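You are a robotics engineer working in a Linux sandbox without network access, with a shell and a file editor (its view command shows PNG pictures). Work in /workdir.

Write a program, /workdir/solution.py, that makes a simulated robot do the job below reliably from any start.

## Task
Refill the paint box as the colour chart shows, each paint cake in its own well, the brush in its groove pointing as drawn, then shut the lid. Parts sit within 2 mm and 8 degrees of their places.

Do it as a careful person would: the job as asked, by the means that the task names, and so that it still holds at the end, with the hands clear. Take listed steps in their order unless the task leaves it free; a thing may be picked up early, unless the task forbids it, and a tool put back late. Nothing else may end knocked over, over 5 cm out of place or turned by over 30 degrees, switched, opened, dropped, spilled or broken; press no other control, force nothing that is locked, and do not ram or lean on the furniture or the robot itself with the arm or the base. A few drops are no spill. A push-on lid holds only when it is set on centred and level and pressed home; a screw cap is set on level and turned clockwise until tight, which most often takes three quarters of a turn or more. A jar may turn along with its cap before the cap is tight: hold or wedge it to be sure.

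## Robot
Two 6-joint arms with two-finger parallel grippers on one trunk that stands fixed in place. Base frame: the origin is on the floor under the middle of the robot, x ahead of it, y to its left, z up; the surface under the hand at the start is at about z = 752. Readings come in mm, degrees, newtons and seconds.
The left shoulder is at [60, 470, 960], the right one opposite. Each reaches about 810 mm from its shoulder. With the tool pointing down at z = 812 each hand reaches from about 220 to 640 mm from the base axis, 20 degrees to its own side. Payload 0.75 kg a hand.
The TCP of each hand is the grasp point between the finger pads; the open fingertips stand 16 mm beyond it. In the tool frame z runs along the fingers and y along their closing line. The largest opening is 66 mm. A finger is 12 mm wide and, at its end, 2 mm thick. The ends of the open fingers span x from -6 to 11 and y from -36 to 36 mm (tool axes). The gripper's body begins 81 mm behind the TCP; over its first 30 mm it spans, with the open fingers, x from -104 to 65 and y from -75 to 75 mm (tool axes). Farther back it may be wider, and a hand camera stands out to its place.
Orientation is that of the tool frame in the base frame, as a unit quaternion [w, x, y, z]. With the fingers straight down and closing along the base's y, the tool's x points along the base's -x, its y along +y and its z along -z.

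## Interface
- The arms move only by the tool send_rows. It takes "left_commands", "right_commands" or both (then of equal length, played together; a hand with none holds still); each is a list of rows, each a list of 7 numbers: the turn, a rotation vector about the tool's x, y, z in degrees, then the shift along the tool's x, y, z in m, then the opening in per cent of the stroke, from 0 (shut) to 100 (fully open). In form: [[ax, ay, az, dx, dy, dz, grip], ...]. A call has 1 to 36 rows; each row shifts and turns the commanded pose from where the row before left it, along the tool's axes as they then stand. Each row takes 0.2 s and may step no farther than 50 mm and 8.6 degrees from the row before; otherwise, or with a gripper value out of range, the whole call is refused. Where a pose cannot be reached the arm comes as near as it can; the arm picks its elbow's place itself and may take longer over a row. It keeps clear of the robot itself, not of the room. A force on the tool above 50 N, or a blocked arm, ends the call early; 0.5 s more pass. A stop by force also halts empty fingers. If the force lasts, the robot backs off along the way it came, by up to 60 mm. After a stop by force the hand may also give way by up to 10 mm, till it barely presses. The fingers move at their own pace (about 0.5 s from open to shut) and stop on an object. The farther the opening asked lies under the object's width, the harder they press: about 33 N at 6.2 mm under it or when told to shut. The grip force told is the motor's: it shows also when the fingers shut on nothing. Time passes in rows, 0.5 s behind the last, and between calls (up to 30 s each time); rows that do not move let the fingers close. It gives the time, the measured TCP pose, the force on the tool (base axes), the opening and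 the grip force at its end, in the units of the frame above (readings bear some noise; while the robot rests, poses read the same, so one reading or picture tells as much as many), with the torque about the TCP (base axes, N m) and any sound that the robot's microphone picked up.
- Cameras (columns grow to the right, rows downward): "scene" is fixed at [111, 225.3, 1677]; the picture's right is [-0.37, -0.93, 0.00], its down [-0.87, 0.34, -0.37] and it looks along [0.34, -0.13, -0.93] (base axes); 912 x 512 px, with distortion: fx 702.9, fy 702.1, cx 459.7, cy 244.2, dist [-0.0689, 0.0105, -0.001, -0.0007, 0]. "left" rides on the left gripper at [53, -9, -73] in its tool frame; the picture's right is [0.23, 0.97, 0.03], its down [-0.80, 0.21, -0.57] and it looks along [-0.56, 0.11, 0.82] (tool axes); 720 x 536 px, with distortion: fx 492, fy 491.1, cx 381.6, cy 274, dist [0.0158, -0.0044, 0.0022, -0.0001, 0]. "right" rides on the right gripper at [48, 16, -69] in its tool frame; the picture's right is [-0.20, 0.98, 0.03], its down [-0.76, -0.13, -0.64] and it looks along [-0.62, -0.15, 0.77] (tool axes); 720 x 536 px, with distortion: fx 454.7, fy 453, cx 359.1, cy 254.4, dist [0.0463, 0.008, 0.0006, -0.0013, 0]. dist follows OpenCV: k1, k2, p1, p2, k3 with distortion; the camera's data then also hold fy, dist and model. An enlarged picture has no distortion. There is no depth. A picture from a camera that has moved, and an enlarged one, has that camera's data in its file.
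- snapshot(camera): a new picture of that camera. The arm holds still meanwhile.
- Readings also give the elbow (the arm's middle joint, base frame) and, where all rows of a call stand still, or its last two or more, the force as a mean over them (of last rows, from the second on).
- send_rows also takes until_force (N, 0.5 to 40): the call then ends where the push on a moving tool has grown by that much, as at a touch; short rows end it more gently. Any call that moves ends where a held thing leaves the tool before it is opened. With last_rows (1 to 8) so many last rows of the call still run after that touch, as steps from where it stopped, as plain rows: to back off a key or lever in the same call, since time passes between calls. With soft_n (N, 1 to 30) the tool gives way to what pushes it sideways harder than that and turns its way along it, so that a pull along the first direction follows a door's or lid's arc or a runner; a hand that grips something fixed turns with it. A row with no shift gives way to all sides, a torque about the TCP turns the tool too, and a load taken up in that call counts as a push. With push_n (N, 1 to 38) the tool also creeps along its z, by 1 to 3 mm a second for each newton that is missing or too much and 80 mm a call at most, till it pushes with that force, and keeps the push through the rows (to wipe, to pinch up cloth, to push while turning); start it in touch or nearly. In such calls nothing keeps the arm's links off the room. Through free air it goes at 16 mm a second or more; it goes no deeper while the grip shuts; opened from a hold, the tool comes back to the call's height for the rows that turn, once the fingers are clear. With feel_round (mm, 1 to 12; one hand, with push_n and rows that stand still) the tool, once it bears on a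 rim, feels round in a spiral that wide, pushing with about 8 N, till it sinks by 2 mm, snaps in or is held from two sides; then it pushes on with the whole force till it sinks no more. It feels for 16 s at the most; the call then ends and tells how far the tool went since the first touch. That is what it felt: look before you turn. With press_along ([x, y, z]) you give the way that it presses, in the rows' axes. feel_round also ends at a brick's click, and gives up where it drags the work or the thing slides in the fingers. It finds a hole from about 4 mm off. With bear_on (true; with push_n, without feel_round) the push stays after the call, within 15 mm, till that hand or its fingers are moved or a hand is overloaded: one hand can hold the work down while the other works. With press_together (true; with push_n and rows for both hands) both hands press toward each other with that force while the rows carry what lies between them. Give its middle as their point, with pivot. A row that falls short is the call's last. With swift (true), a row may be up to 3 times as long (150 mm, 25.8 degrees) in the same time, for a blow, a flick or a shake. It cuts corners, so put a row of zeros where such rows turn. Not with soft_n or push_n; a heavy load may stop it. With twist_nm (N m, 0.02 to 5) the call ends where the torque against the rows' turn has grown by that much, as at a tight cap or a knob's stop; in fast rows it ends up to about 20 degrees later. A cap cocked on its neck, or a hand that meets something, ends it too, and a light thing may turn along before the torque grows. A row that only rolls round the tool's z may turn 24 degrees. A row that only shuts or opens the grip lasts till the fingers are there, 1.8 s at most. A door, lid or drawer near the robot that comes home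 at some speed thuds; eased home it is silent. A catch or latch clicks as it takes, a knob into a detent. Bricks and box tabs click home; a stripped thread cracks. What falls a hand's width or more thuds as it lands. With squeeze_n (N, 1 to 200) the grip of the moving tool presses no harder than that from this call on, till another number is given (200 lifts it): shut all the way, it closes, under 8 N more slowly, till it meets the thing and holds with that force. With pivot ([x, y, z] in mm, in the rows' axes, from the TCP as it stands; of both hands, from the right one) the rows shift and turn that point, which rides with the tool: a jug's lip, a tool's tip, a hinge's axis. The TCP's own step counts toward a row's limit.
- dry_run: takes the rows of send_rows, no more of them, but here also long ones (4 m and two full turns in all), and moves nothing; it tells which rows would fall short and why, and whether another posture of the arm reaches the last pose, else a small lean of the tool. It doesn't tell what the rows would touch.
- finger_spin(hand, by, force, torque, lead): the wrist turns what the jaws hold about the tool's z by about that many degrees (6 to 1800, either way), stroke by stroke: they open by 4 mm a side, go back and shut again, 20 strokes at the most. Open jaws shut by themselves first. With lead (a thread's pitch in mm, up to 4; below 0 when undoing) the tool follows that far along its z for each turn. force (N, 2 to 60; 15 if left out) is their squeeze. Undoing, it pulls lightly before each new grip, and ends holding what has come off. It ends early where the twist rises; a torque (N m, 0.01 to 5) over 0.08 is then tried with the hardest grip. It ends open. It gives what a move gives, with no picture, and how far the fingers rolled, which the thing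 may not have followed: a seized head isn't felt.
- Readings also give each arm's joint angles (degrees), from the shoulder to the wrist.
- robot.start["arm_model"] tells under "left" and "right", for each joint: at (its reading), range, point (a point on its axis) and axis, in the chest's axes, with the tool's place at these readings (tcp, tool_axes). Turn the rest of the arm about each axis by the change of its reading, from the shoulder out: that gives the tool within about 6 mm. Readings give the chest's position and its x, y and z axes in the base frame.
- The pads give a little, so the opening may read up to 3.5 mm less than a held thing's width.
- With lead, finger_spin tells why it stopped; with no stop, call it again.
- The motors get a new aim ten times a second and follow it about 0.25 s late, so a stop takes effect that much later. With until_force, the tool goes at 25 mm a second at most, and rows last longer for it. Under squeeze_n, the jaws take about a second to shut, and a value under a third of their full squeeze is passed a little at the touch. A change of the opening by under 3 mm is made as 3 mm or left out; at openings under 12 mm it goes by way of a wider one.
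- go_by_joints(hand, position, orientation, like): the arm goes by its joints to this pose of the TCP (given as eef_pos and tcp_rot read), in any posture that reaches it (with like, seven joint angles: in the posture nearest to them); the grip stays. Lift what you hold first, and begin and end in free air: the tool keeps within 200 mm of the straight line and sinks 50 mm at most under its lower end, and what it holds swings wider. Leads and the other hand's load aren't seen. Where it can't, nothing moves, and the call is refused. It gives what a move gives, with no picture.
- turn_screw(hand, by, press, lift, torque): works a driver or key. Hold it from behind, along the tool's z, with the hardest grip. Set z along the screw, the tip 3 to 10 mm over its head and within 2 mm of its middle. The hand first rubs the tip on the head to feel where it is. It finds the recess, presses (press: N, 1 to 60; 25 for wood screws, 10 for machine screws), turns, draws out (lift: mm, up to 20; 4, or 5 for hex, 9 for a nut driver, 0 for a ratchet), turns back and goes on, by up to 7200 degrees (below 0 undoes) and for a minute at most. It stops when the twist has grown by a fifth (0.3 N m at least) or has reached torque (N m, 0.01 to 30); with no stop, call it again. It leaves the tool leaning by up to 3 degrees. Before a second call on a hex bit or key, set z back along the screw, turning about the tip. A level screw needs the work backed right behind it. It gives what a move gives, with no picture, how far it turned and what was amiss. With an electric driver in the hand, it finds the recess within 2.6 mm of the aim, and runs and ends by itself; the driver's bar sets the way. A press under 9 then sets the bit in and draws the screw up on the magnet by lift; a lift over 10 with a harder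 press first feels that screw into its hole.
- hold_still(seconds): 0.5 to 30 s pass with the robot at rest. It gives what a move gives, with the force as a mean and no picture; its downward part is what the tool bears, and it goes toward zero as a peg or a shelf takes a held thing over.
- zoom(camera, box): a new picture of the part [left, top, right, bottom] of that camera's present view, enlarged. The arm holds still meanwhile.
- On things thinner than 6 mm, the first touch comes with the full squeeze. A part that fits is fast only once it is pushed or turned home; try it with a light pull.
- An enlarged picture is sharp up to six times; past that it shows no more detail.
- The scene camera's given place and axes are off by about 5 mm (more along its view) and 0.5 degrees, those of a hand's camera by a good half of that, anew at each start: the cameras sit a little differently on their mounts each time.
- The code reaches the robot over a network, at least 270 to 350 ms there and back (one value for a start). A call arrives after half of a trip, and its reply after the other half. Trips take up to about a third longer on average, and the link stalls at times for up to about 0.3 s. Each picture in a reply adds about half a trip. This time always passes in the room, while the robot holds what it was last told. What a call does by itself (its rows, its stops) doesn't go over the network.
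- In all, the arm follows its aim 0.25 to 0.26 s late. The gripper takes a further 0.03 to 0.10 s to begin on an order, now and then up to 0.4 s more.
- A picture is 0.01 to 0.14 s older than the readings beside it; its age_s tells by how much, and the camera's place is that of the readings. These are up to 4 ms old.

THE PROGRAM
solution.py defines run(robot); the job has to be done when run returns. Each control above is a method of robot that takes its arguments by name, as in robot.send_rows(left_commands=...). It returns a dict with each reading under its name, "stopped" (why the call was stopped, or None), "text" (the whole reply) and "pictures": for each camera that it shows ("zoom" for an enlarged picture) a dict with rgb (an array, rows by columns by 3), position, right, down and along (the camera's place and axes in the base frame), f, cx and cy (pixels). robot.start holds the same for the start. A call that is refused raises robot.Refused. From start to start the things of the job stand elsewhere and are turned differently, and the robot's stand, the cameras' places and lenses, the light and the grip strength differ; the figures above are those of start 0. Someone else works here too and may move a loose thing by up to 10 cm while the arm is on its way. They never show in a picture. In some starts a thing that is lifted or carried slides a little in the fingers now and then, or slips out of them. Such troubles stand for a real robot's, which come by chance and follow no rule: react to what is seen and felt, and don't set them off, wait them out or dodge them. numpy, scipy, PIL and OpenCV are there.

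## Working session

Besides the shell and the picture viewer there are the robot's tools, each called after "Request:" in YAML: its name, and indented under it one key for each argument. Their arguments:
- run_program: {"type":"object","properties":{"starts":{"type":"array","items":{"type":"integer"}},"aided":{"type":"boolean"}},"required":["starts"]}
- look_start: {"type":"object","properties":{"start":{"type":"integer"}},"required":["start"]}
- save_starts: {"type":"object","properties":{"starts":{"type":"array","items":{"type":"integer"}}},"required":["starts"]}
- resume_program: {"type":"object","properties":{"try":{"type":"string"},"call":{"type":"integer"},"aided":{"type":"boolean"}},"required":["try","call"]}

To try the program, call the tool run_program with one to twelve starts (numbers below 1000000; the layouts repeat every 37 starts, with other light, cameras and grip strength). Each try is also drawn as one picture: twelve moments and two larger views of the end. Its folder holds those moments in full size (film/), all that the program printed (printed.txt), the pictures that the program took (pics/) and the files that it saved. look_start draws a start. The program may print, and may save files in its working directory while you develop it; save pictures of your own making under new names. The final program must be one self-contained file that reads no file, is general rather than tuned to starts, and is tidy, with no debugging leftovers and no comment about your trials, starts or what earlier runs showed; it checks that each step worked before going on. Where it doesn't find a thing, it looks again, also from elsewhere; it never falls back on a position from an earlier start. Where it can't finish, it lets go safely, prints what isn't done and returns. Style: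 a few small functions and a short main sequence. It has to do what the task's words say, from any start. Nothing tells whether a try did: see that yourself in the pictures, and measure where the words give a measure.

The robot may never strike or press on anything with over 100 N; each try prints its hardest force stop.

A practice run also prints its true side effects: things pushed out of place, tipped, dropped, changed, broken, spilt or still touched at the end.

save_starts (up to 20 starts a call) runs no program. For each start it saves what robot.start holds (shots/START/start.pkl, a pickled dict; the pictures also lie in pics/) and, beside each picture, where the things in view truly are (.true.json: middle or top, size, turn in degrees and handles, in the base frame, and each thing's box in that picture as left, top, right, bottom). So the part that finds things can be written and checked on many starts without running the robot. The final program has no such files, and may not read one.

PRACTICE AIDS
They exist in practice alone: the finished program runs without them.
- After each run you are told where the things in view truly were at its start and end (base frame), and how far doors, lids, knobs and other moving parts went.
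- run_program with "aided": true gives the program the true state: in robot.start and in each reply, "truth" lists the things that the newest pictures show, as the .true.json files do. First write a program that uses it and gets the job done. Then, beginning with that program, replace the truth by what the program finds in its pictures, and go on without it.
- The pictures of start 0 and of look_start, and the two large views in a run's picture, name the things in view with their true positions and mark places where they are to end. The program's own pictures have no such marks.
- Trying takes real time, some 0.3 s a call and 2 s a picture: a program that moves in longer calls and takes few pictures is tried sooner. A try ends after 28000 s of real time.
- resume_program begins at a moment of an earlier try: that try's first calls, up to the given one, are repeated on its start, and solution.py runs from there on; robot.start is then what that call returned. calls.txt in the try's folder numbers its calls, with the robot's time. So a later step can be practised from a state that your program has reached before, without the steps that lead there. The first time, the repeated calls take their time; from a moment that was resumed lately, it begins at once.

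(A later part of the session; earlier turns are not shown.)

```bash
cd /workdir && cat src/base.py src/plan.py
```

```text
import collections
import contextlib
import copy
import functools
import itertools
import warnings

import cv2
import numpy as np
from numpy import radians as rad
from numpy.linalg import inv, norm
from scipy.ndimage import gaussian_filter1d
from scipy.optimize import linear_sum_assignment
from scipy.spatial.transform import Rotation

warnings.filterwarnings("ignore", category=RuntimeWarning)  # NaN stands for what a picture does not show

# ---------------------------------------------------------------- geometry

X, Y, Z = np.eye(3)
from dbg import note, show


def shift(x=0.0, y=0.0, z=0.0):
    pose = np.eye(4)
    pose[:3, 3] = x, y, z
    return pose


def turn(vector):
    pose = np.eye(4)
    pose[:3, :3] = cv2.Rodrigues(np.asarray(vector, float))[0]
    return pose


def motion(vector):
    """The pose for a rotation vector followed by three shifts."""
    return shift(*vector[3:6]) @ turn(vector[:3])


def rotation_of(pose):
    return Rotation.from_matrix(pose[:3, :3]).as_rotvec()


def error_of(pose):
    """Three shifts and three turns in degrees."""
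    return np.r_[pose[:3, 3], np.degrees(rotation_of(pose))]


def heading(pose):
    return np.arctan2(pose[1, 0], pose[0, 0])


def levelled(pose):
    return shift(*pose[:3, 3]) @ turn(Z * heading(pose))


def apply(pose, points):
    return np.asarray(points) @ pose[:3, :3].T + pose[:3, 3]


def unit(vectors):
    return vectors / (norm(vectors, axis=-1, keepdims=True) + 1e-12)


def grid(*axes):
    return np.array(list(itertools.product(*axes)), float)


def rectangle(x, y, width, height, z=0.0):
    """Four sides, anticlockwise."""
    corners = [(x + i * width / 2, y + j * height / 2, z) for i, j in ((-1, -1), (1, -1), (1, 1), (-1, 1))]
    return list(zip(corners, corners[1:] + corners[:1]))


def edges_of(segments, spacing, trim):
    """Rows of a point and a direction, spread along line segments."""
    rows = []
    for a, b in np.array(segments, float):
        length, way = norm(b - a), unit(b - a)
        count = max(2, int((length - 2 * trim) / spacing) + 1)
        rows += [np.r_[a + way * t, way] for t in np.linspace(trim, length - trim, count)]
    return np.array(rows)


class Block:
    """A cuboid between two corners given in the frame of a pose."""

    def __init__(self, pose, low, high):
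        self.corners = apply(pose, grid(*zip(low, high)))
        self.to_middle, self.half = shift(*-np.add(low, high) / 2) @ inv(pose), np.subtract(high, low) / 2

    def distances(self, points):
        beyond = abs(apply(self.to_middle, points)) - self.half
        return norm(np.maximum(beyond, 0), axis=-1) + np.minimum(beyond.max(-1), 0)


def clearance(blocks, points):
    return min([block.distances(points).min() for block in blocks], default=np.inf)


def robust_fit(misses, x, spread, widths):
    """Gauss-Newton steps that discount misses beyond each width in turn; x is expected within its spread of 0."""
    for width in widths:
        miss = misses(x)
        slopes = np.stack([(misses(x + step) - miss) / 1e-4 for step in np.eye(len(x)) * 1e-4], 1)
        weighted = slopes.T / (4 * (width**2 + miss**2))
        x = x - np.linalg.solve(weighted @ slopes + np.diag(1 / spread**2), weighted @ miss + x / spread**2)
    return x


# ---------------------------------------------------------------- the robot

UPPER_ARM, FOREARM, HAND, ELBOW_BEND = 305.85, 300.0, 199.75, rad(11.227)
SAG, FRICTION = rad([0, 0.70, 0.55, 0, 0.08, 0]), rad([0.33, 0.47, 0.50, 0.04, 0.05, 0.30])
STIFFNESS = np.array([43, 265, 227, 78, 37, 10]) * 1000.0  # N mm per radian
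OPEN, STRETCH = 66.0, 602.0
PLATFORM = Block(np.eye(4), (-400, -700, 700), (176, 700, 842))
FINGERTIP = np.array([2.8, 0.0, 16.0])
# Cross sections of a finger: z, then the limits in x and in y (y from the finger's inner tip).
FINGER = [(16, (-2.1, 7.74), (-0.08, 1.96)), (-20, (-15.0, 15.0), (3.5, 17.7)), (-50, (-25.5, 25), (6, 29))]


class Trouble(Exception):
    """A step did not work out."""


def finger_sections(opening, side):
    return [(grid(xs, ys, [z]) + Y * opening / 2) * [1, side, 1] for z, xs, ys in FINGER]


class Arm:
    """One arm. Its poses are true ones: the readings corrected by the calibrated joint offsets."""

    def __init__(self, robot, side):
        self.robot, self.side = robot, side
        self.sign = 1 if side == "left" else -1
        self.shoulder = np.array([60.0, 470.0 * self.sign, 959.95])
        self.offset = np.zeros(6)
        self.trim = np.zeros((2, 6))
        self.opening = OPEN
        self.aim = None
        self.floor, self.drift = 0.0, np.zeros(2)
        self.clicks = 0
        self.white = np.full(3, 170.0)
        self.held, self.load = None, np.zeros((0, 3))
        self.read(robot.start)
        self.given_mount = inv(self.forward(self.joints)) @ camera_pose(robot.start["pictures"][side])
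        self.mount = self.given_mount

    def forward(self, q):
        swing = turn(Z * q[0])
        elbow = self.shoulder + (swing @ turn(Y * (q[1] + ELBOW_BEND)))[:3, 2] * UPPER_ARM
        wrist = shift(*elbow) @ swing @ turn(Y * (q[1] + q[2])) @ shift(z=FOREARM)
        return wrist @ turn(Z * q[3]) @ turn(Y * q[4]) @ turn(Z * q[5]) @ shift(z=HAND)

    def slopes(self, q):
        """How the tool's position changes with each joint."""
        return np.array([(self.forward(q + step) - self.forward(q))[:3, 3] / 1e-4 for step in np.eye(6) * 1e-4]).T

    def reach(self, pose):
        return apply(pose, -Z * HAND) - self.shoulder

    def solve(self, pose):
        w = self.reach(pose)
        bend = np.arccos(np.clip((w @ w - UPPER_ARM**2 - FOREARM**2) / (2 * UPPER_ARM * FOREARM), -1, 1))
        lift = np.arctan2(norm(w[:2]), w[2]) - np.arctan2(FOREARM * np.sin(bend), UPPER_ARM + FOREARM * np.cos(bend))
        swing = np.arctan2(w[1], w[0])
        r = (turn(Z * swing) @ turn(Y * (lift + bend))).T @ pose
        return np.array([swing, lift - ELBOW_BEND, bend + ELBOW_BEND, np.arctan2(r[1, 2], r[0, 2]),
                         np.arccos(np.clip(r[2, 2], -1, 1)), np.arctan2(r[2, 1], -r[2, 0])])

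    def read(self, reply):
        self.reply = reply
        mirror = np.array([-self.sign, 1, 1, -self.sign, 1, -self.sign])
        q = rad(np.delete(reply[self.side + "_joint angles"], 2)) * mirror
        # The tool's position is read more finely than the angles.
        self.joints = q + np.linalg.pinv(self.slopes(q)) @ (reply[self.side + "_eef_pos"] - self.forward(q)[:3, 3])
        self.width = float(reply[self.side + "_grip_width"])

    @property
    def pose(self):
        return self.forward(self.joints + self.offset)

    def lead(self, q, way):
        """How far the aim must lead joints that move this way (-1, 0 or 1 each), against sag and friction."""
        elbow_load = np.sin(q[1] + q[2])
        load = np.array([1, np.sin(q[1] + ELBOW_BEND) + elbow_load, elbow_load, 1, 1, 1])
        return (FRICTION * way - SAG) * load + self.trim[0] + self.trim[1] * way

    def call(self, control, **arguments):
        try:
            self.read(control(**arguments))
            self.clicks += "click" in str(self.reply.get("heard"))
            hindrance = self.reply["stopped"]
        except self.robot.Refused as refusal:
            hindrance = refusal
        if hindrance:
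            self.aim = None
            raise Trouble(f"the {self.side} arm was stopped: {hindrance}")

    def anchor(self):
        """Give the arm an absolute aim, from which rows can be counted."""
        aim = self.forward(self.joints + self.lead(self.joints, np.zeros(6, int)))
        quaternion = np.roll(Rotation.from_matrix(aim[:3, :3]).as_quat(), 1)
        self.call(self.robot.go_by_joints, hand=self.side, position=aim[:3, 3].tolist(), orientation=quaternion.tolist(),
                  like=[float(angle) for angle in self.reply[self.side + "_joint angles"]])
        self.aim = aim

    def send(self, steps, **options):
        rows = [np.r_[np.degrees(rotation_of(step)), step[:3, 3] / 1000, np.clip(self.opening / OPEN * 100, 0, 100)].tolist()
                for step in steps]
        for first in range(0, len(rows), 36):
            self.call(self.robot.send_rows, **{self.side + "_commands": rows[first:first + 36]}, **options)

    def within_reach(self, pose):
        """The pose, drawn level towards the shoulder if the arm is too short for it."""
        reach = self.reach(pose)
        return shift(*-max(0, norm(reach[:2]) - np.sqrt(STRETCH**2 - reach[2] ** 2)) * unit(reach[:2])) @ pose

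    def between(self, a, b, part):
        """Joints on the straight way between two poses; the wrist rolls evenly and within its range."""
        roll = self.solve(a)[5] * (1 - part) + self.solve(b)[5] * part
        pose = a * (1 - part) + b * part
        pose[:3, 2] = unit(pose[:3, 2])
        return np.r_[self.solve(self.within_reach(pose))[:5], roll]

    def leg(self, a, b, speed):
        """Joints for each row from pose a to pose b, slowing down at the end."""
        parts = np.linspace(0, 1, 9)
        poses = [self.forward(self.between(a, b, part)) for part in parts]
        steps = [inv(p) @ q for p, q in zip(poses, poses[1:])]
        rows = np.cumsum([0] + [max(norm(s[:3, 3]) / 38, norm(rotation_of(s)) / rad(6.3)) / speed for s in steps])
        to_go = np.r_[0, 0.04, 0.15, 0.4, np.arange(1, rows[-1])]
        return [self.between(a, b, np.interp(rows[-1] - d, rows, parts)) for d in to_go[::-1] if d <= rows[-1]]

    def drive(self, path, **options):
        """Follow true joint angles, aiming ahead of them by the sag and the friction."""
        if self.aim is None:
            self.anchor()
        path = np.array(path) - self.offset
        last, way, steps = self.joints, np.zeros(6, int), []
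        for q in path:
            moved = abs(q - last) > rad(0.04)
            way, last = np.where(moved, np.sign(q - last), way).astype(int), np.where(moved, q, last)
            aim = self.forward(q + self.lead(q, way))
            step = error_of(inv(self.aim) @ aim)
            for rows in range(int(max(norm(step[:3]) / 48, norm(step[3:]) / 8.3)) + 1, 0, -1):
                step = error_of(inv(self.aim) @ aim) / rows
                steps.append(shift(*step[:3]) @ turn(rad(step[3:])))
                self.aim = self.aim @ steps[-1]
        self.send(steps, **options)
        if abs(path[-1] - self.joints).max() > rad(0.9):
            note("   re-anchor", np.degrees(path[-1] - self.joints))
            self.aim = None
        else:
            self.trim += 0.06 * np.array([abs(way), way]) * np.clip(path[-1] - self.joints, -rad(0.3), rad(0.3))

    def move(self, *poses, speed=1.0):
        stops = [self.pose, *poses]
        self.drive([q for a, b in zip(stops, stops[1:]) for q in self.leg(a, b, speed)])

    def lower(self, goal, frame=np.eye(4), play=np.inf):
        """Come down on a pose, and again while a frame that rides with the tool is off by more than the play.

        Coming from above and slightly outside takes up the joints' friction, so that a press from there goes straight down.
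        """
        beyond, above = np.zeros(3), shift(*0.7 * unit(self.reach(goal)[:2]), 8) @ goal
        for attempt in range(10):
            self.move(shift(*beyond) @ above, shift(*beyond) @ goal, speed=0.4)
            miss = error_of(inv(goal @ frame) @ self.pose @ frame)
            note("   settle", miss)
            if (abs(miss[:3]) < play).all() or (self.pose - goal)[2, 3] > 4:
                return
            beyond += (goal - self.pose)[:3, 3] / (attempt + 6)

    def push(self, force=2.5, slide=np.zeros(3)):
        """Creep straight down for a moment, up to this force above the joints' friction, while sliding along."""
        rows = 6 + int((norm(slide) + force) / 3)
        steps, down = [shift(*slide @ self.pose[:3, :3] / rows)] * rows, -self.forward(self.joints)[2, :3]
        self.send(steps, push_n=force, press_along=down.tolist())
        self.aim = None

    def push_harder(self, force, increase):
        """Raise the force of a push, drawing the aim back by as much as the soft arm would give sideways."""
        slopes = self.slopes(self.joints)
        self.push(force, -increase * slopes @ (slopes[2] / STIFFNESS) * [1, 1, 0])

    def press(self):
        """Go straight down until the hand bears lightly on something."""
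        for _ in range(6):
            height = self.pose[2, 3]
            self.push()
            note("   press", height - self.pose[2, 3], np.array(self.reply[self.side + "_ft_force"]), self.width)
            if self.reply[self.side + "_ft_force"][2] > 5 or height - self.pose[2, 3] < 1:
                return

    def grip(self, opening, **options):
        """Move the fingers while the hand stays put. A part that turns between them may interrupt the call."""
        for _ in range(3):
            self.drive([self.joints + self.offset])
            self.opening = opening
            with contextlib.suppress(Trouble):
                return self.send([np.eye(4)] * 2, **options)

    def hold(self, pose, block):
        """Note that something is held at a pose in the tool's frame, and what room it takes."""
        self.held, self.load = pose, block.corners

    def release(self, opening):
        self.held, self.load = None, np.zeros((0, 3))
        self.grip(opening)

    def lift(self, height):
        self.move(shift(z=height) @ self.pose, speed=0.5)

    def fingertips(self):
        return apply(self.pose, np.vstack([finger_sections(self.width, side)[0] for side in (1, -1)]))

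    def look(self):
        return Picture(self, self.robot.snapshot(camera=self.side)["pictures"][self.side])


# ---------------------------------------------------------------- pictures

def camera_pose(data):
    axes = Rotation.from_matrix(np.c_[data["right"], data["down"], data["along"]])
    return motion(np.r_[axes.as_rotvec(), data["position"]])


def smooth(image, sigma):
    """Gaussian blur that passes over hidden (NaN) pixels and keeps them hidden."""
    seen = np.isfinite(image).astype(np.float32)
    return cv2.GaussianBlur(np.nan_to_num(image), (0, 0), sigma) / (cv2.GaussianBlur(seen, (0, 0), sigma) + 1e-6) + 0 * image


class Picture:
    """An undistorted hand camera picture. What the fingers hide reads as NaN."""

    def __init__(self, arm, data):
        self.arm, self.width = arm, arm.width
        self.joints = arm.solve(camera_pose(data) @ inv(arm.given_mount))
        self.f = data["f"]
        self.lens = np.array([[data["f"], 0, data["cx"]], [0, data.get("fy", data["f"]), data["cy"]], [0, 0, 1.0]])
        maps = cv2.initUndistortRectifyMap(self.lens, np.array(data.get("dist", np.zeros(5)), float), None, self.lens,
                                           data["rgb"].shape[1::-1], cv2.CV_32FC1)
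        self.rgb = cv2.remap(data["rgb"], *maps, cv2.INTER_CUBIC, borderMode=cv2.BORDER_REPLICATE)
        self.hide_fingers()
        if len(arm.load):
            self.hide(apply(inv(arm.mount), arm.load))

    @property
    def tool(self):
< truncated lines 354-461 >
...20, -0.5), (120, 20, -1), (109, 16, -1), (98, 12, -1), (86, 9, -1), (86, 9, -0.6), (86, 32, -0.6),
         (82, 32, -1), (66, 29, -1), (53, 19, 1), (34, 10, 1), (15, 0, 1)]
SWEEP_OPENING = 44.0
BODY = np.r_[grid((-20, 0, 20), range(-75, 76, 10), (-74, -90)), grid((40, 52, 65), range(-32, 33, 16), (-68, -80, -94)),
             grid(range(-115, -20, 12), (-25, 0, 25), (-84, -107, -130)),
             [(36 * np.cos(a), 36 * np.sin(a), z) for a, z in grid(rad(range(0, 360, 45)), range(-240, -100, 30))]]


@functools.cache
def hand_points(opening):
    fingers = [a + (b - a) * part for side in (1, -1) for a, b in itertools.pairwise(finger_sections(opening, side))
               for part in (0, 0.12, 0.25, 0.5, 0.75, 1)]
    return np.vstack(fingers + [BODY])


def tall_things(scene, with_lid=True):
    """The robot's own platform, the chart, the low and the tall things behind it, and the open lid."""
    blocks = [PLATFORM]
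    if scene.chart is not None:
        blocks += [scene.chart_block()] + [Block(levelled(scene.chart), (-900, front, -200), (900, 500, height - CHART_HEIGHT))
                                           for front, height in ((-22, 40), (70, 250))]
    return blocks + scene.lid_blocks() if with_lid and scene.lid and scene.box is not None else blocks


def strain(arm, pose):
    """How far a pose stretches the arm (mm from shoulder to wrist); infinite if a joint cannot take it."""
    q = np.degrees(arm.solve(pose) - arm.offset)
    possible = (q > [-150, -95, 19, -100, 12, -166]).all() and (q < [150, 66, 168, 100, 120, 166]).all()
    stretch = norm(arm.reach(pose))
    return stretch if possible and stretch < STRETCH + 0.1 else np.inf


def travel(scene, arm, goal):
    """Go to a pose over the top of whatever is in the way, with the other arm out of it."""
    for other in scene.arms:
        if other is not arm and scene.busy is other:
            park(scene, other)
    scene.busy = arm
    ends, blocks, points = (arm.pose, goal), tall_things(scene), np.r_[hand_points(round(arm.opening)), arm.load]
    if scene.table is not None:
        blocks.append(Block(np.eye(4), (0, -2000, 0), (2000, 2000, scene.table + 20)))
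    short = norm((goal - arm.pose)[:2, 3]) < 25 and norm(rotation_of(inv(goal) @ arm.pose)) < 0.3
    wanted = np.array([min([22] + [clearance([block], apply(end, points)) - 1 for end in ends]) for block in blocks])
    for height in np.arange(min(end[2, 3] for end in ends), 1150, 12):
        over = [shift(z=max(0, height - end[2, 3])) @ end for end in ends]
        swept = np.array([apply(arm.forward(arm.between(*over, part)), points) for part in np.linspace(0, 1, 25)])
        if ([clearance([block], swept) for block in blocks] >= (wanted if short else np.maximum(wanted, 12))).all():
            break
    arm.move(*over, goal, speed=0.6 if short else 1)


def hover(scene, arm, goal):
    """Go to a pose well above a goal from which the camera shows it between the fingers."""
    target, back, points = apply(goal, FINGERTIP), unit(goal[:2, 0]), hand_points(round(arm.opening))
    for height, distance in itertools.product((110, 70, 40), range(0, 141, 20)):
        pose, eye = shift(*back * distance, height) @ goal, arm.mount[:3, 3]
        pose = arm.within_reach(pose @ shift(y=eye[1] * (apply(inv(pose), target) - FINGERTIP)[2] / (FINGERTIP - eye)[2]))
        _, y, z = apply(inv(pose @ arm.mount), target)
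        if y > -0.36 * z and strain(arm, pose) < np.inf and clearance(tall_things(scene), apply(pose, points)) > 8:
            return travel(scene, arm, pose)
    return travel(scene, arm, shift(z=25) @ goal)


def park(scene, arm):
    travel(scene, arm, shift(300, 470 * arm.sign, 1020) @ DOWN)
    scene.busy = None


def viewpoint(scene, arm, target, distance, earlier, yaws=range(0, 360, 30), slant=33):
    """A pose that shows the target clear of the fingers and is unlike the earlier ones; None if there is none."""
    sight = unit([16, 0, 16] - arm.mount[:3, 3])
    focus = shift(*-(arm.mount[:3, 3] + sight * distance))
    blocks, points, options = tall_things(scene), np.r_[hand_points(OPEN), arm.load], []
    for yaw, tip, lean in rad(grid(yaws, (-35, -20, -5, 10), (-25, 0, 25))):
        pose = shift(*target) @ turn(Z * yaw) @ turn(X * lean) @ turn(-Y * tip) @ DOWN @ focus
        if strain(arm, pose) < 590 and (pose[:3, :3] @ sight)[2] < -np.cos(rad(slant)):
            novelty = min([norm(pose[:3, :3] - other[:3, :3]) for other in earlier], default=0)
            options.append((min(novelty, 1) - 0.1 * norm(arm.solve(pose) - arm.joints), pose))
    for _, pose in sorted(options, key=lambda option: -option[0]):
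        line = np.linspace((pose @ arm.mount)[:3, 3], target, 60)
        if clearance(blocks, apply(pose, points)) > 30 and clearance(blocks, line) > 12:
            return pose
    return None


Way = collections.namedtuple("Way", "cost arm pose hold span opening kind")


def standing(tilt):
    """The tool's pose when its fingertips stand on the origin, tilted about their closing line."""
    return shift(z=4.9 * abs(np.sin(tilt)) + 0.4) @ turn(Y * tilt) @ DOWN @ shift(*-FINGERTIP)


def awkwardness(arm, tool, opening, tall, low):
    """A cost for coming down on a pose near the end of the arm's reach or close to other things."""
    stretch = max(strain(arm, tool @ turn(Z * rad(roll))) for roll in (-7, 7))
    if stretch == np.inf:
        return np.inf
    points = apply(tool, np.r_[hand_points(round(opening)), np.linspace(arm.mount[:3, 3], FINGERTIP, 12)])
    room = min(clearance(tall, points + grid([0], [0], (-3, 15, 30, 50, 80))[:, None]), clearance(low, points - 3 * Z) + 3)
    return np.inf if room < 2.5 else (max(0, stretch - 570) / 15) ** 2 + (max(0, 11 - room) / 3) ** 2


def ways_to_hold(scene, part, pose, leans=(0,), skews=(0,), kinds=None):
    """The best way of each kind (arm, grip, tilt) to hold a part at a pose.

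    A way has the part's pose, turned or leant as the fingers would have it, and the tool's pose relative to that.
    """
    tall, low, ways = tall_things(scene), [], {}
    if pose[2, 3] < scene.table + 8:
        low = [scene.shell_block()] + [body(other, other.pose) for other in scene.loose()
                                       if other is not part and norm(other.pose[:3, 3] - pose[:3, 3]) < 80]
    for kind in kinds or itertools.product(scene.arms, part.grips, TILTS):
        arm, (yaw, span), tilt = kind
        hold = shift(part.handle, 0, part.bare - part.size[2] / 2) @ turn(Z * rad(yaw)) @ standing(tilt)
        # At a cake's ends, a fingertip could wedge in the gap of its well.
        cost = 0 if low or span < 20 else np.inf
        best = Way(np.inf, arm, pose, hold, span, OPEN, kind)
        for lean, skew, flip in itertools.product(leans, skews if span < 20 else (0,), part.ways_round):
            total = cost + (tilt / rad(30)) ** 2 + (lean / 6) ** 2 + (skew / 14) ** 2
            touch, slope = (span + 13 * abs(np.sin(rad(skew)))) / np.cos(rad(skew)), abs(np.sin(rad(lean)))
            opening = touch + (14 if low else 10)
            # A leaning hand stands on one fingertip, and the other one must not pass over the part.
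            if total < best.cost and max(part.bare, slope * opening / 2) + slope * touch / 2 < part.highest_grip:
                posed = pose @ turn(Z * rad(flip + skew)) @ turn(apply(turn(Z * rad(yaw)), X) * rad(lean))
                total += awkwardness(arm, posed @ hold, opening, tall, low)
                best = Way(total, arm, posed, hold, span, opening, kind) if total < best.cost else best
        ways[kind] = best
    return ways


def takes_and_puts(scene, part):
    return (ways_to_hold(scene, part, part.pose, part.leans, part.skews),
            ways_to_hold(scene, part, scene.box @ part.seat, part.leans))


def least_cost(ways):
    return min(way.cost for way in ways.values())


def cheapest(takes, puts):
    return min(((takes[kind].cost + puts[kind].cost, takes[kind], puts[kind]) for kind in takes), key=lambda pair: pair[0])


def free_spots(scene, part):
    """Places on the table where a part can be put down, those that both arms reach best first."""
    ground = shift(z=scene.table + part.size[2] / 2 - scene.chart[2, 3]) @ levelled(scene.chart)
    spots = apply(ground, grid(range(-280, 331, 15), range(-265, -124, 15), [0]))
    blocks = [scene.shell_block()] + [body(other, other.pose) for other in scene.loose() if other is not part]
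    room = np.min([block.distances(spots + Z * height) - margin for things, height, margin in
                   ((blocks, 0, 18), (tall_things(scene), 80, 40)) for block in things], axis=0)
    spots = spots[room > part.size.max() / 2]
    spots, chosen = spots[np.argsort(np.max([norm(spots - arm.shoulder, axis=1) for arm in scene.arms], axis=0))], []
    for spot in spots:
        if all(norm(spot - other) > 40 for other in chosen):
            chosen.append(spot)
    return chosen


def plan_carry(scene, part):
    """(cost, way to take, way to put, whether into the box): straight there, or to a spot from which that is easier."""
    takes, puts = takes_and_puts(scene, part)
    plans = [(*cheapest(takes, puts), True)]
    takes = ways_to_hold(scene, part, part.pose, LEANS, part.skews)
    for index, spot in enumerate(free_spots(scene, part)):
        if min(plan[0] for plan in plans) < 3 + 0.5 * index:
            break
        for yaw in range(0, 360 // len(part.ways_round), 30):
            between = ways_to_hold(scene, part, shift(*spot) @ turn(Z * rad(yaw)))
            cost, take, put = cheapest(takes, between)
            plans.append((2 + 0.5 * cost + cheapest(between, puts)[0], take, put, False))
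    return min(plans, key=lambda plan: plan[0])


def plan_rest(scene, part, kind, topple=False):
    """A way to put a held part back on the table; if it is to topple over, with the hand leaning far to one side."""
    kind, leans = ((*kind[:2], 0), (-42, 42)) if topple else (kind, (0,))
    ways = [ways_to_hold(scene, part, shift(*spot) @ turn(Z * rad(yaw)), leans, kinds=[kind])[kind]
            for spot in free_spots(scene, part) for yaw in range(0, 360 // len(part.ways_round), 30)]
    if all(way.cost == np.inf for way in ways):
        raise Trouble(f"there is no free spot for {part.name}")
    return min(ways, key=lambda way: way.cost + norm((way.pose - scene.box)[:3, 3]) / 150 + norm(way.arm.reach(way.pose @ way.hold)) / 100)


def astride_lid(scene, frame):
    """Frames parallel to this one along which fingertips astride the lid's edge lead it down."""
    section, frames = np.r_[grid([0], np.arange(90.4, 0, -1), (-6, 1)), [(0, 91, 5)]] * scene.scale, []
    for angle, depth, side in np.vstack([np.linspace(a, b, 5)[1:] for a, b in itertools.pairwise(SWEEP)]):
        lid = inv(frame) @ scene.lid_frame(rad(angle))
        points = apply(lid, section)
        level = apply(lid, grid([0], [90.4 * scene.scale - depth], (-6, 4)))[:, 2].min()
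        front, back = np.percentile(points[points[:, 2] > level - 1, 1], (0, 100))
        spare = SWEEP_OPENING - 4 - (back - front)
        frames.append(frame @ shift(0, (front + back + side * spare) / 2, level))
    return frames


def plan_sweep(scene):
    """(cost, arm, poses) for leading the lid down."""
    best, others = (np.inf, None, None), tall_things(scene, with_lid=False)
    for along, lean in itertools.product((0, -25, 25), (0, 15, 30, -15)):
        frames = astride_lid(scene, scene.box @ shift(along) @ turn(X * rad(lean)))
        for arm, flip, tilt in itertools.product(scene.arms, (0, np.pi), TILTS):
            poses = [frame @ turn(Z * flip) @ standing(tilt) for frame in frames]
            cost = (along / 20) ** 2 + ((lean - 5) / 25) ** 2 + (tilt / rad(30)) ** 2
            if cost < best[0]:
                cost += max(awkwardness(arm, pose, SWEEP_OPENING, others, []) for pose in poses[3::4])
                best = (cost, arm, poses) if cost < best[0] else best
    return best


def plan_press(scene, point, slide=np.zeros(3), lid_stays=False):
    """(cost, arm, pose) for standing the shut fingertips on a point and sliding it along."""
    options, before, after = [], tall_things(scene), tall_things(scene, with_lid=lid_stays)
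    for arm, yaw, tilt in itertools.product(scene.arms, rad(range(0, 360, 15)), TILTS):
        pose = shift(*point) @ turn(Z * yaw) @ standing(tilt)
        cost = max(awkwardness(arm, pose, 0, before, []), awkwardness(arm, shift(*slide) @ pose, 0, after, []))
        options.append((cost + (tilt / rad(20)) ** 2, arm, pose))
    return min(options, key=lambda option: option[0])


def plan_nudge(scene, part):
    """(arm, pose, slide) for pushing a part over free table to where it is much easier to take; None if no push helps."""
    limit, best = least_cost(ways_to_hold(scene, part, part.pose, LEANS, part.skews)) - 8, None
    blocks = [scene.shell_block(), scene.chart_block()] + [body(other, other.pose) for other in scene.loose() if other is not part]
    rim = apply(part.pose, edges_of(rectangle(0, 0, *part.size[:2]), 4, 0)[:, :3])
    for length, angle in grid((20, 40, 60), rad(part.nudges)):
        way = (part.pose @ turn(Z * angle))[:3, 0]
        start = part.pose[:3, 3] - way * (np.ptp(rim @ way) / 2 + 7) - Z * (part.size[2] / 2 - 2.2)
        on_table = apply(inv(levelled(scene.chart)), rim + length * way)[:, 1].min() > TABLE_EDGE + 30
        if on_table and clearance(blocks, start) > 6 and clearance(blocks, rim + np.linspace(6 * way, length * way, 12)[:, None]) > 2:
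            cost = length / 10 + least_cost(ways_to_hold(scene, part, shift(*length * way) @ part.pose, skews=part.skews))
            if cost < limit:
                effort, arm, pose = plan_press(scene, start, (length + 4) * way, lid_stays=True)
                if cost + effort < limit:
                    limit, best = cost + effort, (arm, pose, (length + 4) * way)
    return best


def strayed(scene):
    """A cost for the box having been pushed from where it stood."""
    return (max(0, norm(scene.box[:2, 3] - scene.home) - 25) / 5) ** 2


def plan_room(scene, cost_in):
    """A short slide of the box over free table that lowers a cost most; None if none helps."""
    best, moved = (cost_in(scene) + strayed(scene) - 2, None), copy.copy(scene)
    for length, angle in grid((20, 40, 60), rad(range(0, 360, 45))):
        slide = length * turn(Z * angle)[:3, 0]
        moved.box = shift(*slide) @ scene.box
        depths = apply(inv(levelled(scene.chart)), moved.shell_block().corners)[:, 1]
        lid = np.linspace(*moved.lid_blocks()[0].corners[[2, 6]], 9)
        free = all(moved.shell_block().distances(body(part, part.pose).corners).min() > 8 for part in scene.loose())
        free &= TABLE_EDGE < depths.min() and depths.max() < -80 and clearance([scene.chart_block(), PLATFORM], lid) > 10
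        if free and (cost := length / 40 + strayed(moved)) < best[0]:
            best = min(best, (cost + cost_in(moved), slide), key=lambda option: option[0])
    return best[1]
```

```bash
cd /workdir && cat src/job.py
```

```text
from look import *

# ---------------------------------------------------------------- handling

SQUEEZE = 25  # newtons
GAP = 2.4  # how far over the tray a part is lined up with its place


def track(scene, part, picture, span, depth):
    """Bring a lying part's pose up to date."""
    part.pose[2, 3] = scene.table + picture.arm.floor + part.size[2] / 2
    pose, matched, missed = fit_part(part, picture, part.pose, span, depth)
    clear = stands_out(part, picture, pose)
    note("  track", error_of(inv(part.pose) @ pose)[[0, 1, 2, 5]], matched, missed, mismatch(part, colour_of(part, picture, pose)), clear)
    show("track", picture, (pose, outline(part, picture, pose)), scene=scene, part=part)
    if matched < max(0.15, (0.5 - 0.3 * clear) * missed) or clear < 0.08:
        raise Trouble(f"{part.name} is not where it was")
    part.pose = pose


def feel_table(scene, part, arm, grasp):
    """Set the open fingers down on the table on either side of a part, and note its height."""
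    for _ in range(2):
        travel(scene, arm, shift(z=14 - part.bare) @ part.pose @ grasp)
        track(scene, part, arm.look(), 5, 0.3)
        arm.lower(shift(z=4.5 - part.bare) @ part.pose @ grasp, inv(grasp), np.array([2, 2, 3]))
        arm.press()
        felt = arm.fingertips()[:, 2].min() - scene.table - 0.4
        note("  felt", felt, arm.floor, error_of(inv(part.pose) @ arm.pose @ inv(grasp)))
        if felt < arm.floor + 4.5:
            arm.floor = felt
            return
    raise Trouble(f"the fingers did not get down beside {part.name}")


def on_its_side(part, arm):
    """Whether the shut fingers have a cake by its flat faces."""
    return isinstance(part, Cake) and abs(arm.width - part.size[2] + 0.5) < 1.8


def take(scene, part, way, regrips):
    """Pick a part up; returns whether as much of it is left bare below the fingertips as it needs to go into the box."""
    arm, grasp, box = way.arm, inv(part.pose) @ way.pose @ way.hold, scene.box
    arm.opening = max(way.opening, 40)
    hover(scene, arm, part.pose @ grasp)
    picture, arm.opening = arm.look(), way.opening
    track(scene, part, picture, 9, 1)
    if follow_box(scene, picture) and norm((scene.box - box)[:2, 3]) > 12:
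        raise Trouble("the paint box has moved")
    scene.box = box
    feel_table(scene, part, arm, grasp)
    for attempt in range(7):
        track(scene, part, arm.look(), 4, 0.1)
        if part.bare:
            arm.lower(part.pose @ grasp, inv(grasp), np.array([1.6, 1.6, 0.75]))
            if (arm.pose - part.pose @ grasp)[2, 3] > 1.5:
                continue
        arm.grip(0, squeeze_n=SQUEEZE)
        held = shift(*(inv(arm.pose) @ part.pose - inv(way.hold))[:3, 3] * [1, 0, 1]) @ inv(way.hold)
        note("  shut", arm.width, way.span, error_of(way.hold @ held)[:3])
        if abs(arm.width - way.span + 0.5) > 2:
            if on_its_side(part, arm):
                arm.hold(held, body(part, held))
            break
        neat = not part.bare or (abs((way.hold @ held)[:3, 3]) < (2.5, 2.5, 0.9)).all()
        if neat or attempt >= regrips:
            arm.hold(held, body(part, held))
            arm.lift(30)
            arm.held = in_hand(part, arm.look(), held)
            return neat
        part.pose, grasp = levelled(arm.pose @ held), inv(levelled(arm.pose @ inv(way.hold))) @ arm.pose
        arm.grip(way.opening)
    raise Trouble(f"{part.name} was not gripped")


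def in_hand(part, picture, held):
    """Where a part sits between the fingers."""
    picture = part.shown(picture)
    picture.hide_fingers()
    pose, along = picture.tool @ held, np.round(unit(held[0, :3] * [1, 1, 0]))
    edges = outline(part, picture, pose)
    slid = picture.slide(pose, edges, np.outer(np.arange(-2.1, 2.2, 0.3), np.r_[0, 0, 0, along]))
    fitted = picture.fit(slid, edges, (1.0, 0.8, 0.6), (0.2, 0.2, 1, 0.7, 0.7, 0.05), signed=False, tolerance=1.0)[0]
    note("  held", error_of(inv(pose) @ fitted), picture.width)
    show("held", picture, (fitted, edges), (pose, edges[::3]))
    return inv(picture.tool) @ fitted


def sight_seat(scene, part, arm, seat, trust=0.3):
    """How far the camera shows a held part from a pose in the box, in the box's axes."""
    picture, before = arm.look(), scene.box
    if not follow_box(scene, picture) or norm((scene.box - before)[:3, 3]) > 12:
        raise Trouble("the paint box has moved")
    slip = error_of(inv(arm.held) @ in_hand(part, picture, arm.held))
    arm.held = arm.held @ shift(*trust * slip[:3])
    miss = error_of(inv(scene.box @ shift(*seat[:3, 3])) @ picture.tool @ arm.held @ inv(turn(rotation_of(seat))))
    note("  miss", miss)
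    return miss


def over_tray(scene, arm):
    return apply(inv(scene.box), arm.fingertips())[:, 2].min()


def insert(scene, part, arm, seat):
    """Lower a part into its place until the fingertips stand on the tray."""
    seat = shift(z=GAP - body(part, seat).corners[:, 2].min()) @ seat
    hover(scene, arm, scene.box @ seat @ inv(arm.held))
    sight_seat(scene, part, arm, seat)
    travel(scene, arm, shift(z=9) @ scene.box @ seat @ inv(arm.held))
    sight_seat(scene, part, arm, seat)
    for attempt in range(10):
        start = shift(*-arm.drift) @ seat
        arm.lower(scene.box @ start @ inv(arm.held), arm.held @ inv(turn(rotation_of(seat))), part.play)
        if (abs(sight_seat(scene, part, arm, start)[[0, 1, 5]]) < np.r_[part.play[:2] + 0.15, 1.2] * 1.1**attempt).all():
            arm.press()
            miss = sight_seat(scene, part, arm, seat, trust=0)
            arm.drift = np.clip(arm.drift + 0.35 * miss[:2], -1.8, 1.8)
            height = over_tray(scene, arm)
            note("  PRESSED", miss[:3], height, apply(inv(arm.pose @ arm.held), arm.fingertips())[:, 2].min() + part.size[2] / 2, arm.drift)
            if min(height, miss[2] + GAP + part.bare + 0.3) < 1.2 and (abs(miss[:2]) < part.slack).all():
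                return
    raise Trouble(f"{part.name} could not be lined up")


def touch_again(arm, pose, opening):
    arm.grip(opening)
    arm.lower(shift(z=7) @ pose, play=np.array([3, 1.2, 3]))
    arm.press()


def feel_flush(scene, part, arm, pose, held):
    """Feel with the shut fingers that a part lies flush with the tray; take hold of it again if it sticks out."""
    touch_again(arm, pose, 0)
    height = over_tray(scene, arm)
    note("  FLUSH", height, arm.width, (arm.pose - pose)[:3, 3])
    if abs(height) > 2.0:
        arm.lift(14)
        touch_again(arm, pose, part.size[:2].min() + 8)
        arm.grip(0)
        note("  pinched", arm.width)
        if arm.width > 2 or height < -4:
            arm.hold(held, body(part, held))
            raise Trouble(f"{part.name} did not sink into its place")


def seen_in_groove(scene, brush, picture):
    if not follow_box(scene, picture):
        return False
    seat = scene.box @ shift(z=-GROOVE_DEPTH) @ brush.seat
    pose, matched, _ = fit_part(brush, picture, seat, 6, 0.3)
    note("  GROOVE", error_of(inv(seat) @ pose), matched)
    return matched > 0.15 and (abs(error_of(inv(seat) @ pose)[[1, 5]]) < (2, 2.5)).all()


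def leave_seated(scene, part, arm):
    """Let go of a part and make sure that it has sunk into its place: the brush by sight, as a touch may shift it."""
    pose, held = arm.pose, arm.held
    arm.release(arm.width + 5)
    arm.lift(14)
    if isinstance(part, Cake) or not seen_in_groove(scene, part, arm.look()):
        feel_flush(scene, part, arm, pose, held)
    part.done = True
    if isinstance(part, Cake):
        scene.well_colours[part.well] = 0.9 * part.colour
    arm.lift(30)
    arm.opening = OPEN


def put_down(scene, part, way):
    arm, goal = way.arm, shift(z=way.arm.floor) @ way.pose @ inv(way.arm.held)
    travel(scene, arm, shift(z=25) @ goal)
    arm.lower(shift(z=5) @ goal)
    arm.press()
    part.pose = levelled(arm.pose @ arm.held)
    arm.release(arm.width + 12)
    arm.lift(30)


def make_room(scene, cost_in):
    """Slide the box a little with the fingertips on its tray, if that makes the next step less awkward."""
    find_box(scene, nearest_arm(scene, scene.box[:3, 3]))
    slide = plan_room(scene, cost_in)
    note("ROOM", slide)
    if slide is None:
        return
    cost, arm, pose = plan_press(scene, scene.box[:3, 3], slide)
    if cost < np.inf:
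        arm.opening = 0
        travel(scene, arm, shift(z=20) @ pose)
        arm.lower(shift(z=4) @ pose)
        arm.press()
        arm.push(slide=slide)
        arm.lift(30)
        scene.box = shift(*slide) @ scene.box
        find_box(scene, arm)


def nudge(scene, part, arm, pose, slide):
    """Push a part out of a tight spot with the shut fingertips; it then has to be looked for anew."""
    beside, arm.opening = inv(part.pose) @ pose, OPEN
    with contextlib.suppress(Trouble):
        hover(scene, arm, pose)
        track(scene, part, arm.look(), 9, 1)
        note("NUDGE", part.pose[:3, 3], slide)
        pose, arm.opening = part.pose @ beside, 0
        travel(scene, arm, shift(z=20) @ pose)
        arm.lower(pose, play=np.array([2, 2, 1]))
        arm.move(shift(*slide) @ pose, speed=0.08)
        arm.lift(30)
    part.pose, part.last_seen, arm.opening = None, part.pose[:3, 3] + slide, OPEN


def rise(scene, arm):
    """Draw the fingers straight up, clear of the box's tray and of what lies on the table."""
    arm.lift(max(5, scene.table + 50 - arm.fingertips()[:, 2].min()))


def let_go(scene, arm):
    """Set down whatever is still held right below the hand."""
    if arm.held is not None and arm.width > 2:
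        arm.move(shift(z=min(0, scene.table + 35 - arm.fingertips()[:, 2].min())) @ arm.pose, speed=0.4)
        arm.press()
    arm.release(arm.width + 8)
    rise(scene, arm)


def recover(scene, part, way):
    """After a mishap: put a part that is still held back on the table, or else count it as missing."""
    arm = way.arm
    for _ in range(3):
        if arm.held is not None and arm.width > 2:
            with contextlib.suppress(Trouble):
                rise(scene, arm)
                find_box(scene, arm)
                return put_down(scene, part, plan_rest(scene, part, way.kind, on_its_side(part, arm)))
    part.pose, part.last_seen = None, arm.pose[:3, 3]
    let_go(scene, arm)
    arm.opening = OPEN
    find_box(scene, nearest_arm(scene, scene.box[:3, 3]))


def carry(scene, part):
    """Take a part to its place in the box, or to a spot from which that is easier."""
    cost, taking, putting, home = plan_carry(scene, part)
    note("CARRY", part.name, cost, taking.arm.side, taking.span, np.degrees(taking.kind[2]), home, error_of(inv(part.pose) @ taking.pose)[3:], taking.cost, putting.cost)
    if cost + strayed(scene) > 12:
        make_room(scene, lambda moved: sum(map(least_cost, takes_and_puts(moved, part))))
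        cost, taking, putting, home = plan_carry(scene, part)
    if cost > 12 and (plan := plan_nudge(scene, part)):
        return nudge(scene, part, *plan)
    if cost == np.inf:
        return
    seat = inv(scene.box) @ putting.pose
    try:
        if take(scene, part, taking, 3 if home else 0) and home:
            insert(scene, part, taking.arm, seat)
            leave_seated(scene, part, taking.arm)
        else:
            put_down(scene, part, plan_rest(scene, part, taking.kind) if home else putting)
    except Trouble as trouble:
        print(f"Trying again: {trouble}")
        note("TROUBLE", trouble)
        show("trouble", taking.arm.look(), scene=scene, part=part)
        recover(scene, part, taking)


def fill(scene, parts):
    """Bring parts of one kind into the box, the nearest first."""
    tries = collections.Counter()
    while todo := [part for part in parts if not part.done and tries[part] < 6]:
        missing = [part for part in todo if part.pose is None]
        if missing:
            search(scene, [part for part in parts if not part.done])
            tries.update(3 * [part for part in missing if part.pose is None])
        else:
            part = min(todo, key=lambda part: (tries[part] // 2, norm((part.pose - scene.box)[:3, 3])))
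            tries[part] += 1
            carry(scene, part)


def lower_lid(scene):
    """Lead the lid down between the open fingers, and look whether it is down."""
    for _ in range(4):
        make_room(scene, lambda moved: plan_sweep(moved)[0])
        box, (cost, arm, poses) = scene.box, plan_sweep(scene)
        note("SWEEP", cost)
        if cost == np.inf or (inv(levelled(scene.chart)) @ box)[1, 3] < TABLE_EDGE + 30:
            continue
        arm.opening = SWEEP_OPENING
        travel(scene, arm, shift(z=45) @ poses[0])
        follow_box(scene, arm.look())
        if norm((scene.box - box)[:2, 3]) < 8:
            arm.lower(poses[0])
            arm.drive([arm.solve(pose) for pose in poses])
            arm.lift(60)
            if find_lid(scene, arm):
                scene.lid = 0.0
                return
    raise Trouble("the lid could not be lowered")


def shut_lid(scene):
    """Lower the lid, then press on it behind its catch, harder step by step, until it has clicked."""
    before = scene.clicks()
    lower_lid(scene)
    for distance in (75, 79, 82):
        _, arm, pose = plan_press(scene, apply(scene.lid_frame(0), np.array([0, distance, -5.7]) * scene.scale))
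        arm.opening = 0
        travel(scene, arm, shift(z=30) @ pose)
        arm.lower(shift(z=7) @ pose, play=np.array([2.5, 2.5, 4]))
        with contextlib.suppress(Trouble):
            arm.press()
            for force in range(8, 39, 6):
                if scene.clicks() == before:
                    arm.push_harder(force, 6)
                    note("  pressed", force, arm.clicks, (arm.pose - pose)[:3, 3])
        arm.lift(40)
        arm.opening = OPEN
        if find_lid(scene, arm) and scene.clicks() > before:
            return
    raise Trouble("the lid did not click shut")


def withdraw(scene):
    """Leave the hands empty and clear of the table."""
    for _ in range(3):
        with contextlib.suppress(Trouble):
            if scene.busy is not None:
                if scene.busy.held is not None:
                    let_go(scene, scene.busy)
                park(scene, scene.busy)


def run(robot):
    scene = Scene(robot)
    try:
        survey(scene)
        cakes, brush = scene.parts[:-1], scene.parts[-1:]
        find_parts(scene, brush, scene.pictures)
        find_parts(scene, cakes, scene.pictures)
        for parts in (cakes, cakes, brush, brush):  # the second round takes up what the first has left
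            fill(scene, parts)
        if not all(part.done for part in scene.parts):
            raise Trouble("the lid stays open without " + ", ".join(part.name for part in scene.parts if not part.done))
        shut_lid(scene)
    except (Trouble, robot.Refused) as trouble:
        print(f"Not done: {trouble}")
    withdraw(scene)
```

```bash
cd /workdir && sed -n 350,452p src/base.py; sed -n 1,16p src/plan.py
```

```text
            self.hide(apply(inv(arm.mount), arm.load))

    @property
    def tool(self):
        return self.arm.forward(self.joints + self.arm.offset)

    @property
    def pose(self):
        return self.tool @ self.arm.mount

    def pixels(self, points):
        """Where points of the camera's frame lie in the picture."""
        return (points / np.maximum(points[..., 2:], 1e-3)) @ self.lens[:2].T

    def hide(self, points, margin=5):
        hull = cv2.convexHull(np.clip(self.pixels(points), -9999, 9999).round().astype(np.int32))
        cv2.fillConvexPoly(self.hidden, hull, 1)
        cv2.polylines(self.hidden, [hull], True, 1, margin)
        self.image.cache_clear()

    def hide_fingers(self):
        self.hidden = np.zeros(self.rgb.shape[:2], np.uint8)
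        for side in (1, -1):
            sections = apply(inv(self.arm.mount), finger_sections(self.width, side))
            for pair in zip(sections, sections[1:]):
                self.hide(np.vstack(pair))

    def hues(self):
        """The same picture without its light and shade."""
        other, logs = copy.copy(self), np.log(cv2.GaussianBlur(np.float32(self.rgb), (0, 0), 0.6) + 6)
        other.rgb = 128 + 100 * (logs - logs.mean(2, keepdims=True))
        return other

    @functools.lru_cache(maxsize=6)
    def image(self, blur):
        image = cv2.GaussianBlur(self.rgb.astype(np.float32), (0, 0), blur)
        image[self.hidden > 0] = np.nan
        return image

    def at(self, pixels, blur=0.7):
        where = np.clip(pixels, -9, 9999).astype(np.float32).reshape(-1, pixels.shape[-2], 2)
        colours = cv2.remap(self.image(blur), where, None, cv2.INTER_LINEAR, borderValue=(np.nan,) * 3)
        return colours.reshape(*pixels.shape[:-1], 3)

    def colours(self, pose, points, blur=1.5):
        return self.at(self.pixels(apply(inv(self.pose) @ pose, points)), blur)

    def flat(self, plane, size, step):
        """The x-y plane of a pose seen square on, with its origin in the middle."""
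        w, h = int(size[0] / step), int(size[1] / step)
        to_camera = (inv(self.pose) @ plane)[:3, [0, 1, 3]] @ [[step, 0, step * (1 - w) / 2], [0, step, step * (1 - h) / 2], [0, 0, 1]]
        flat = cv2.warpPerspective(self.image(0.7 if step < 2 else 1.5), self.lens @ to_camera, (w, h),
                                   flags=cv2.INTER_LINEAR | cv2.WARP_INVERSE_MAP, borderValue=(np.nan,) * 3)
        flat[np.add.outer(np.arange(h) * to_camera[2, 1], np.arange(w) * to_camera[2, 0]) + to_camera[2, 2] < 20] = np.nan
        return flat

    def find_edges(self, view, edges, reach, signed):
        """Search across each model edge for the steepest step (from dark on its left to light, if signed)."""
        points = apply(view, edges[:, :3])
        start = self.pixels(points)
        across = unit(self.pixels(apply(view, edges[:, :3] + 0.1 * edges[:, 3:])) - start)[:, ::-1] * [-1, 1]
        span = np.maximum(reach * self.f / np.maximum(points[:, 2], 20), 2.5)
        offsets = np.linspace(-1, 1, 31) * span[:, None]
        profile = self.at(start[:, None] + across[:, None] * offsets[..., None], 0.7 if np.median(span) < 12 else 1.5)
        slope = np.gradient(profile, axis=1) / (span[:, None, None] / 15)
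        slope = slope.mean(2) if signed else np.sqrt((slope**2).mean(2))
        seen = np.isfinite(slope).all(1)
        slope = gaussian_filter1d(np.nan_to_num(slope), np.clip(8 / np.median(span), 0.6, 3), axis=1)
        peak = slope.argmax(1)
        found = seen & (peak > 0) & (peak < 30) & (slope.max(1) > 2)
        rows, peak = np.arange(len(peak)), np.clip(peak, 1, 29)
        a, b, c = slope[rows, peak - 1], slope[rows, peak], slope[rows, peak + 1]
        offset = offsets[rows, peak] + span / 15 * np.clip((a - c) / (2 * (a - 2 * b + c) - 1e-9), -1, 1)
        return start + across * offset[:, None], across, seen, found

    def slide(self, pose, edges, moves, gap=0.5):
        """Of small moves (rows of a rotation vector and shifts), the one that lays the edges on the most colour steps."""
        view = inv(self.pose) @ pose
        start = self.pixels(apply(view, edges[:, :3]))
        across = unit(self.pixels(apply(view, edges[:, :3] + 0.1 * edges[:, 3:])) - start)[:, ::-1] * [-1, 1]
        across *= max(1, gap * self.f / max(view[2, 3], 20))
        points = edges[:, :3] @ Rotation.from_rotvec(-moves[:, :3]).as_matrix() + moves[:, None, 3:]
        pixels = self.pixels(apply(view, points))
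        steps = norm(self.at(pixels + across) - self.at(pixels - across), axis=2)
        return pose @ motion(moves[np.nan_to_num(steps / (steps + 15), nan=0.4).sum(1).argmax()])

    def fit(self, pose, edges, reaches, freedom=(10, 10, 10, 50, 50, 50), signed=True, tolerance=0.7):
        """Fit a model's edges to the picture; freedom is how far it may turn (degrees) and shift.

        Returns the pose and the shares of the edges that match and that are in view but do not.
        """
        view, change = inv(self.pose) @ pose, np.zeros(6)
        spread = np.r_[rad(freedom[:3]), freedom[3:]]
        scale = self.f / max(np.median(apply(view, edges[:, :3])[:, 2]), 20)
        for reach in reaches:
            pixels, across, seen, found = self.find_edges(view @ motion(change), edges, reach, signed)

            def misses(change):
                return ((self.pixels(apply(view @ motion(change), edges[found, :3])) - pixels[found]) * across[found]).sum(1)

            change = robust_fit(misses, change, spread, np.maximum(0.35, reach * scale * np.array([0.3, 0.2, 0.15, 0.1, 0.1])))
        matched = (abs(misses(change)) < tolerance).sum() / len(edges)
        return pose @ motion(change), matched, seen.mean() - matched
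from see import *

# ---------------------------------------------------------------- planning

DOWN = turn(Y * np.pi)
TILTS, LEANS = rad([-40, -32, -22, -11, 0, 11, 22, 32]), (0, -7, 7, -14, 14)
# Shutting the lid: its angle, how far the fingers reach down from its edge, and which one bears on it (-1 behind, 1 in front).
# A finger that bears always draws out towards the edge; rubbing the other way, it would drag the light box along.
SWEEP = [(122, 20, 0), (122, 20, -0.5), (120, 20, -1), (109, 16, -1), (98, 12, -1), (86, 9, -1), (86, 9, -0.6), (86, 32, -0.6),
         (82, 32, -1), (66, 29, -1), (53, 19, 1), (34, 10, 1), (15, 0, 1)]
SWEEP_OPENING = 44.0
BODY = np.r_[grid((-20, 0, 20), range(-75, 76, 10), (-74, -90)), grid((40, 52, 65), range(-32, 33, 16), (-68, -80, -94)),
             grid(range(-115, -20, 12), (-25, 0, 25), (-84, -107, -130)),
             [(36 * np.cos(a), 36 * np.sin(a), z) for a, z in grid(rad(range(0, 360, 45)), range(-240, -100, 30))]]
```

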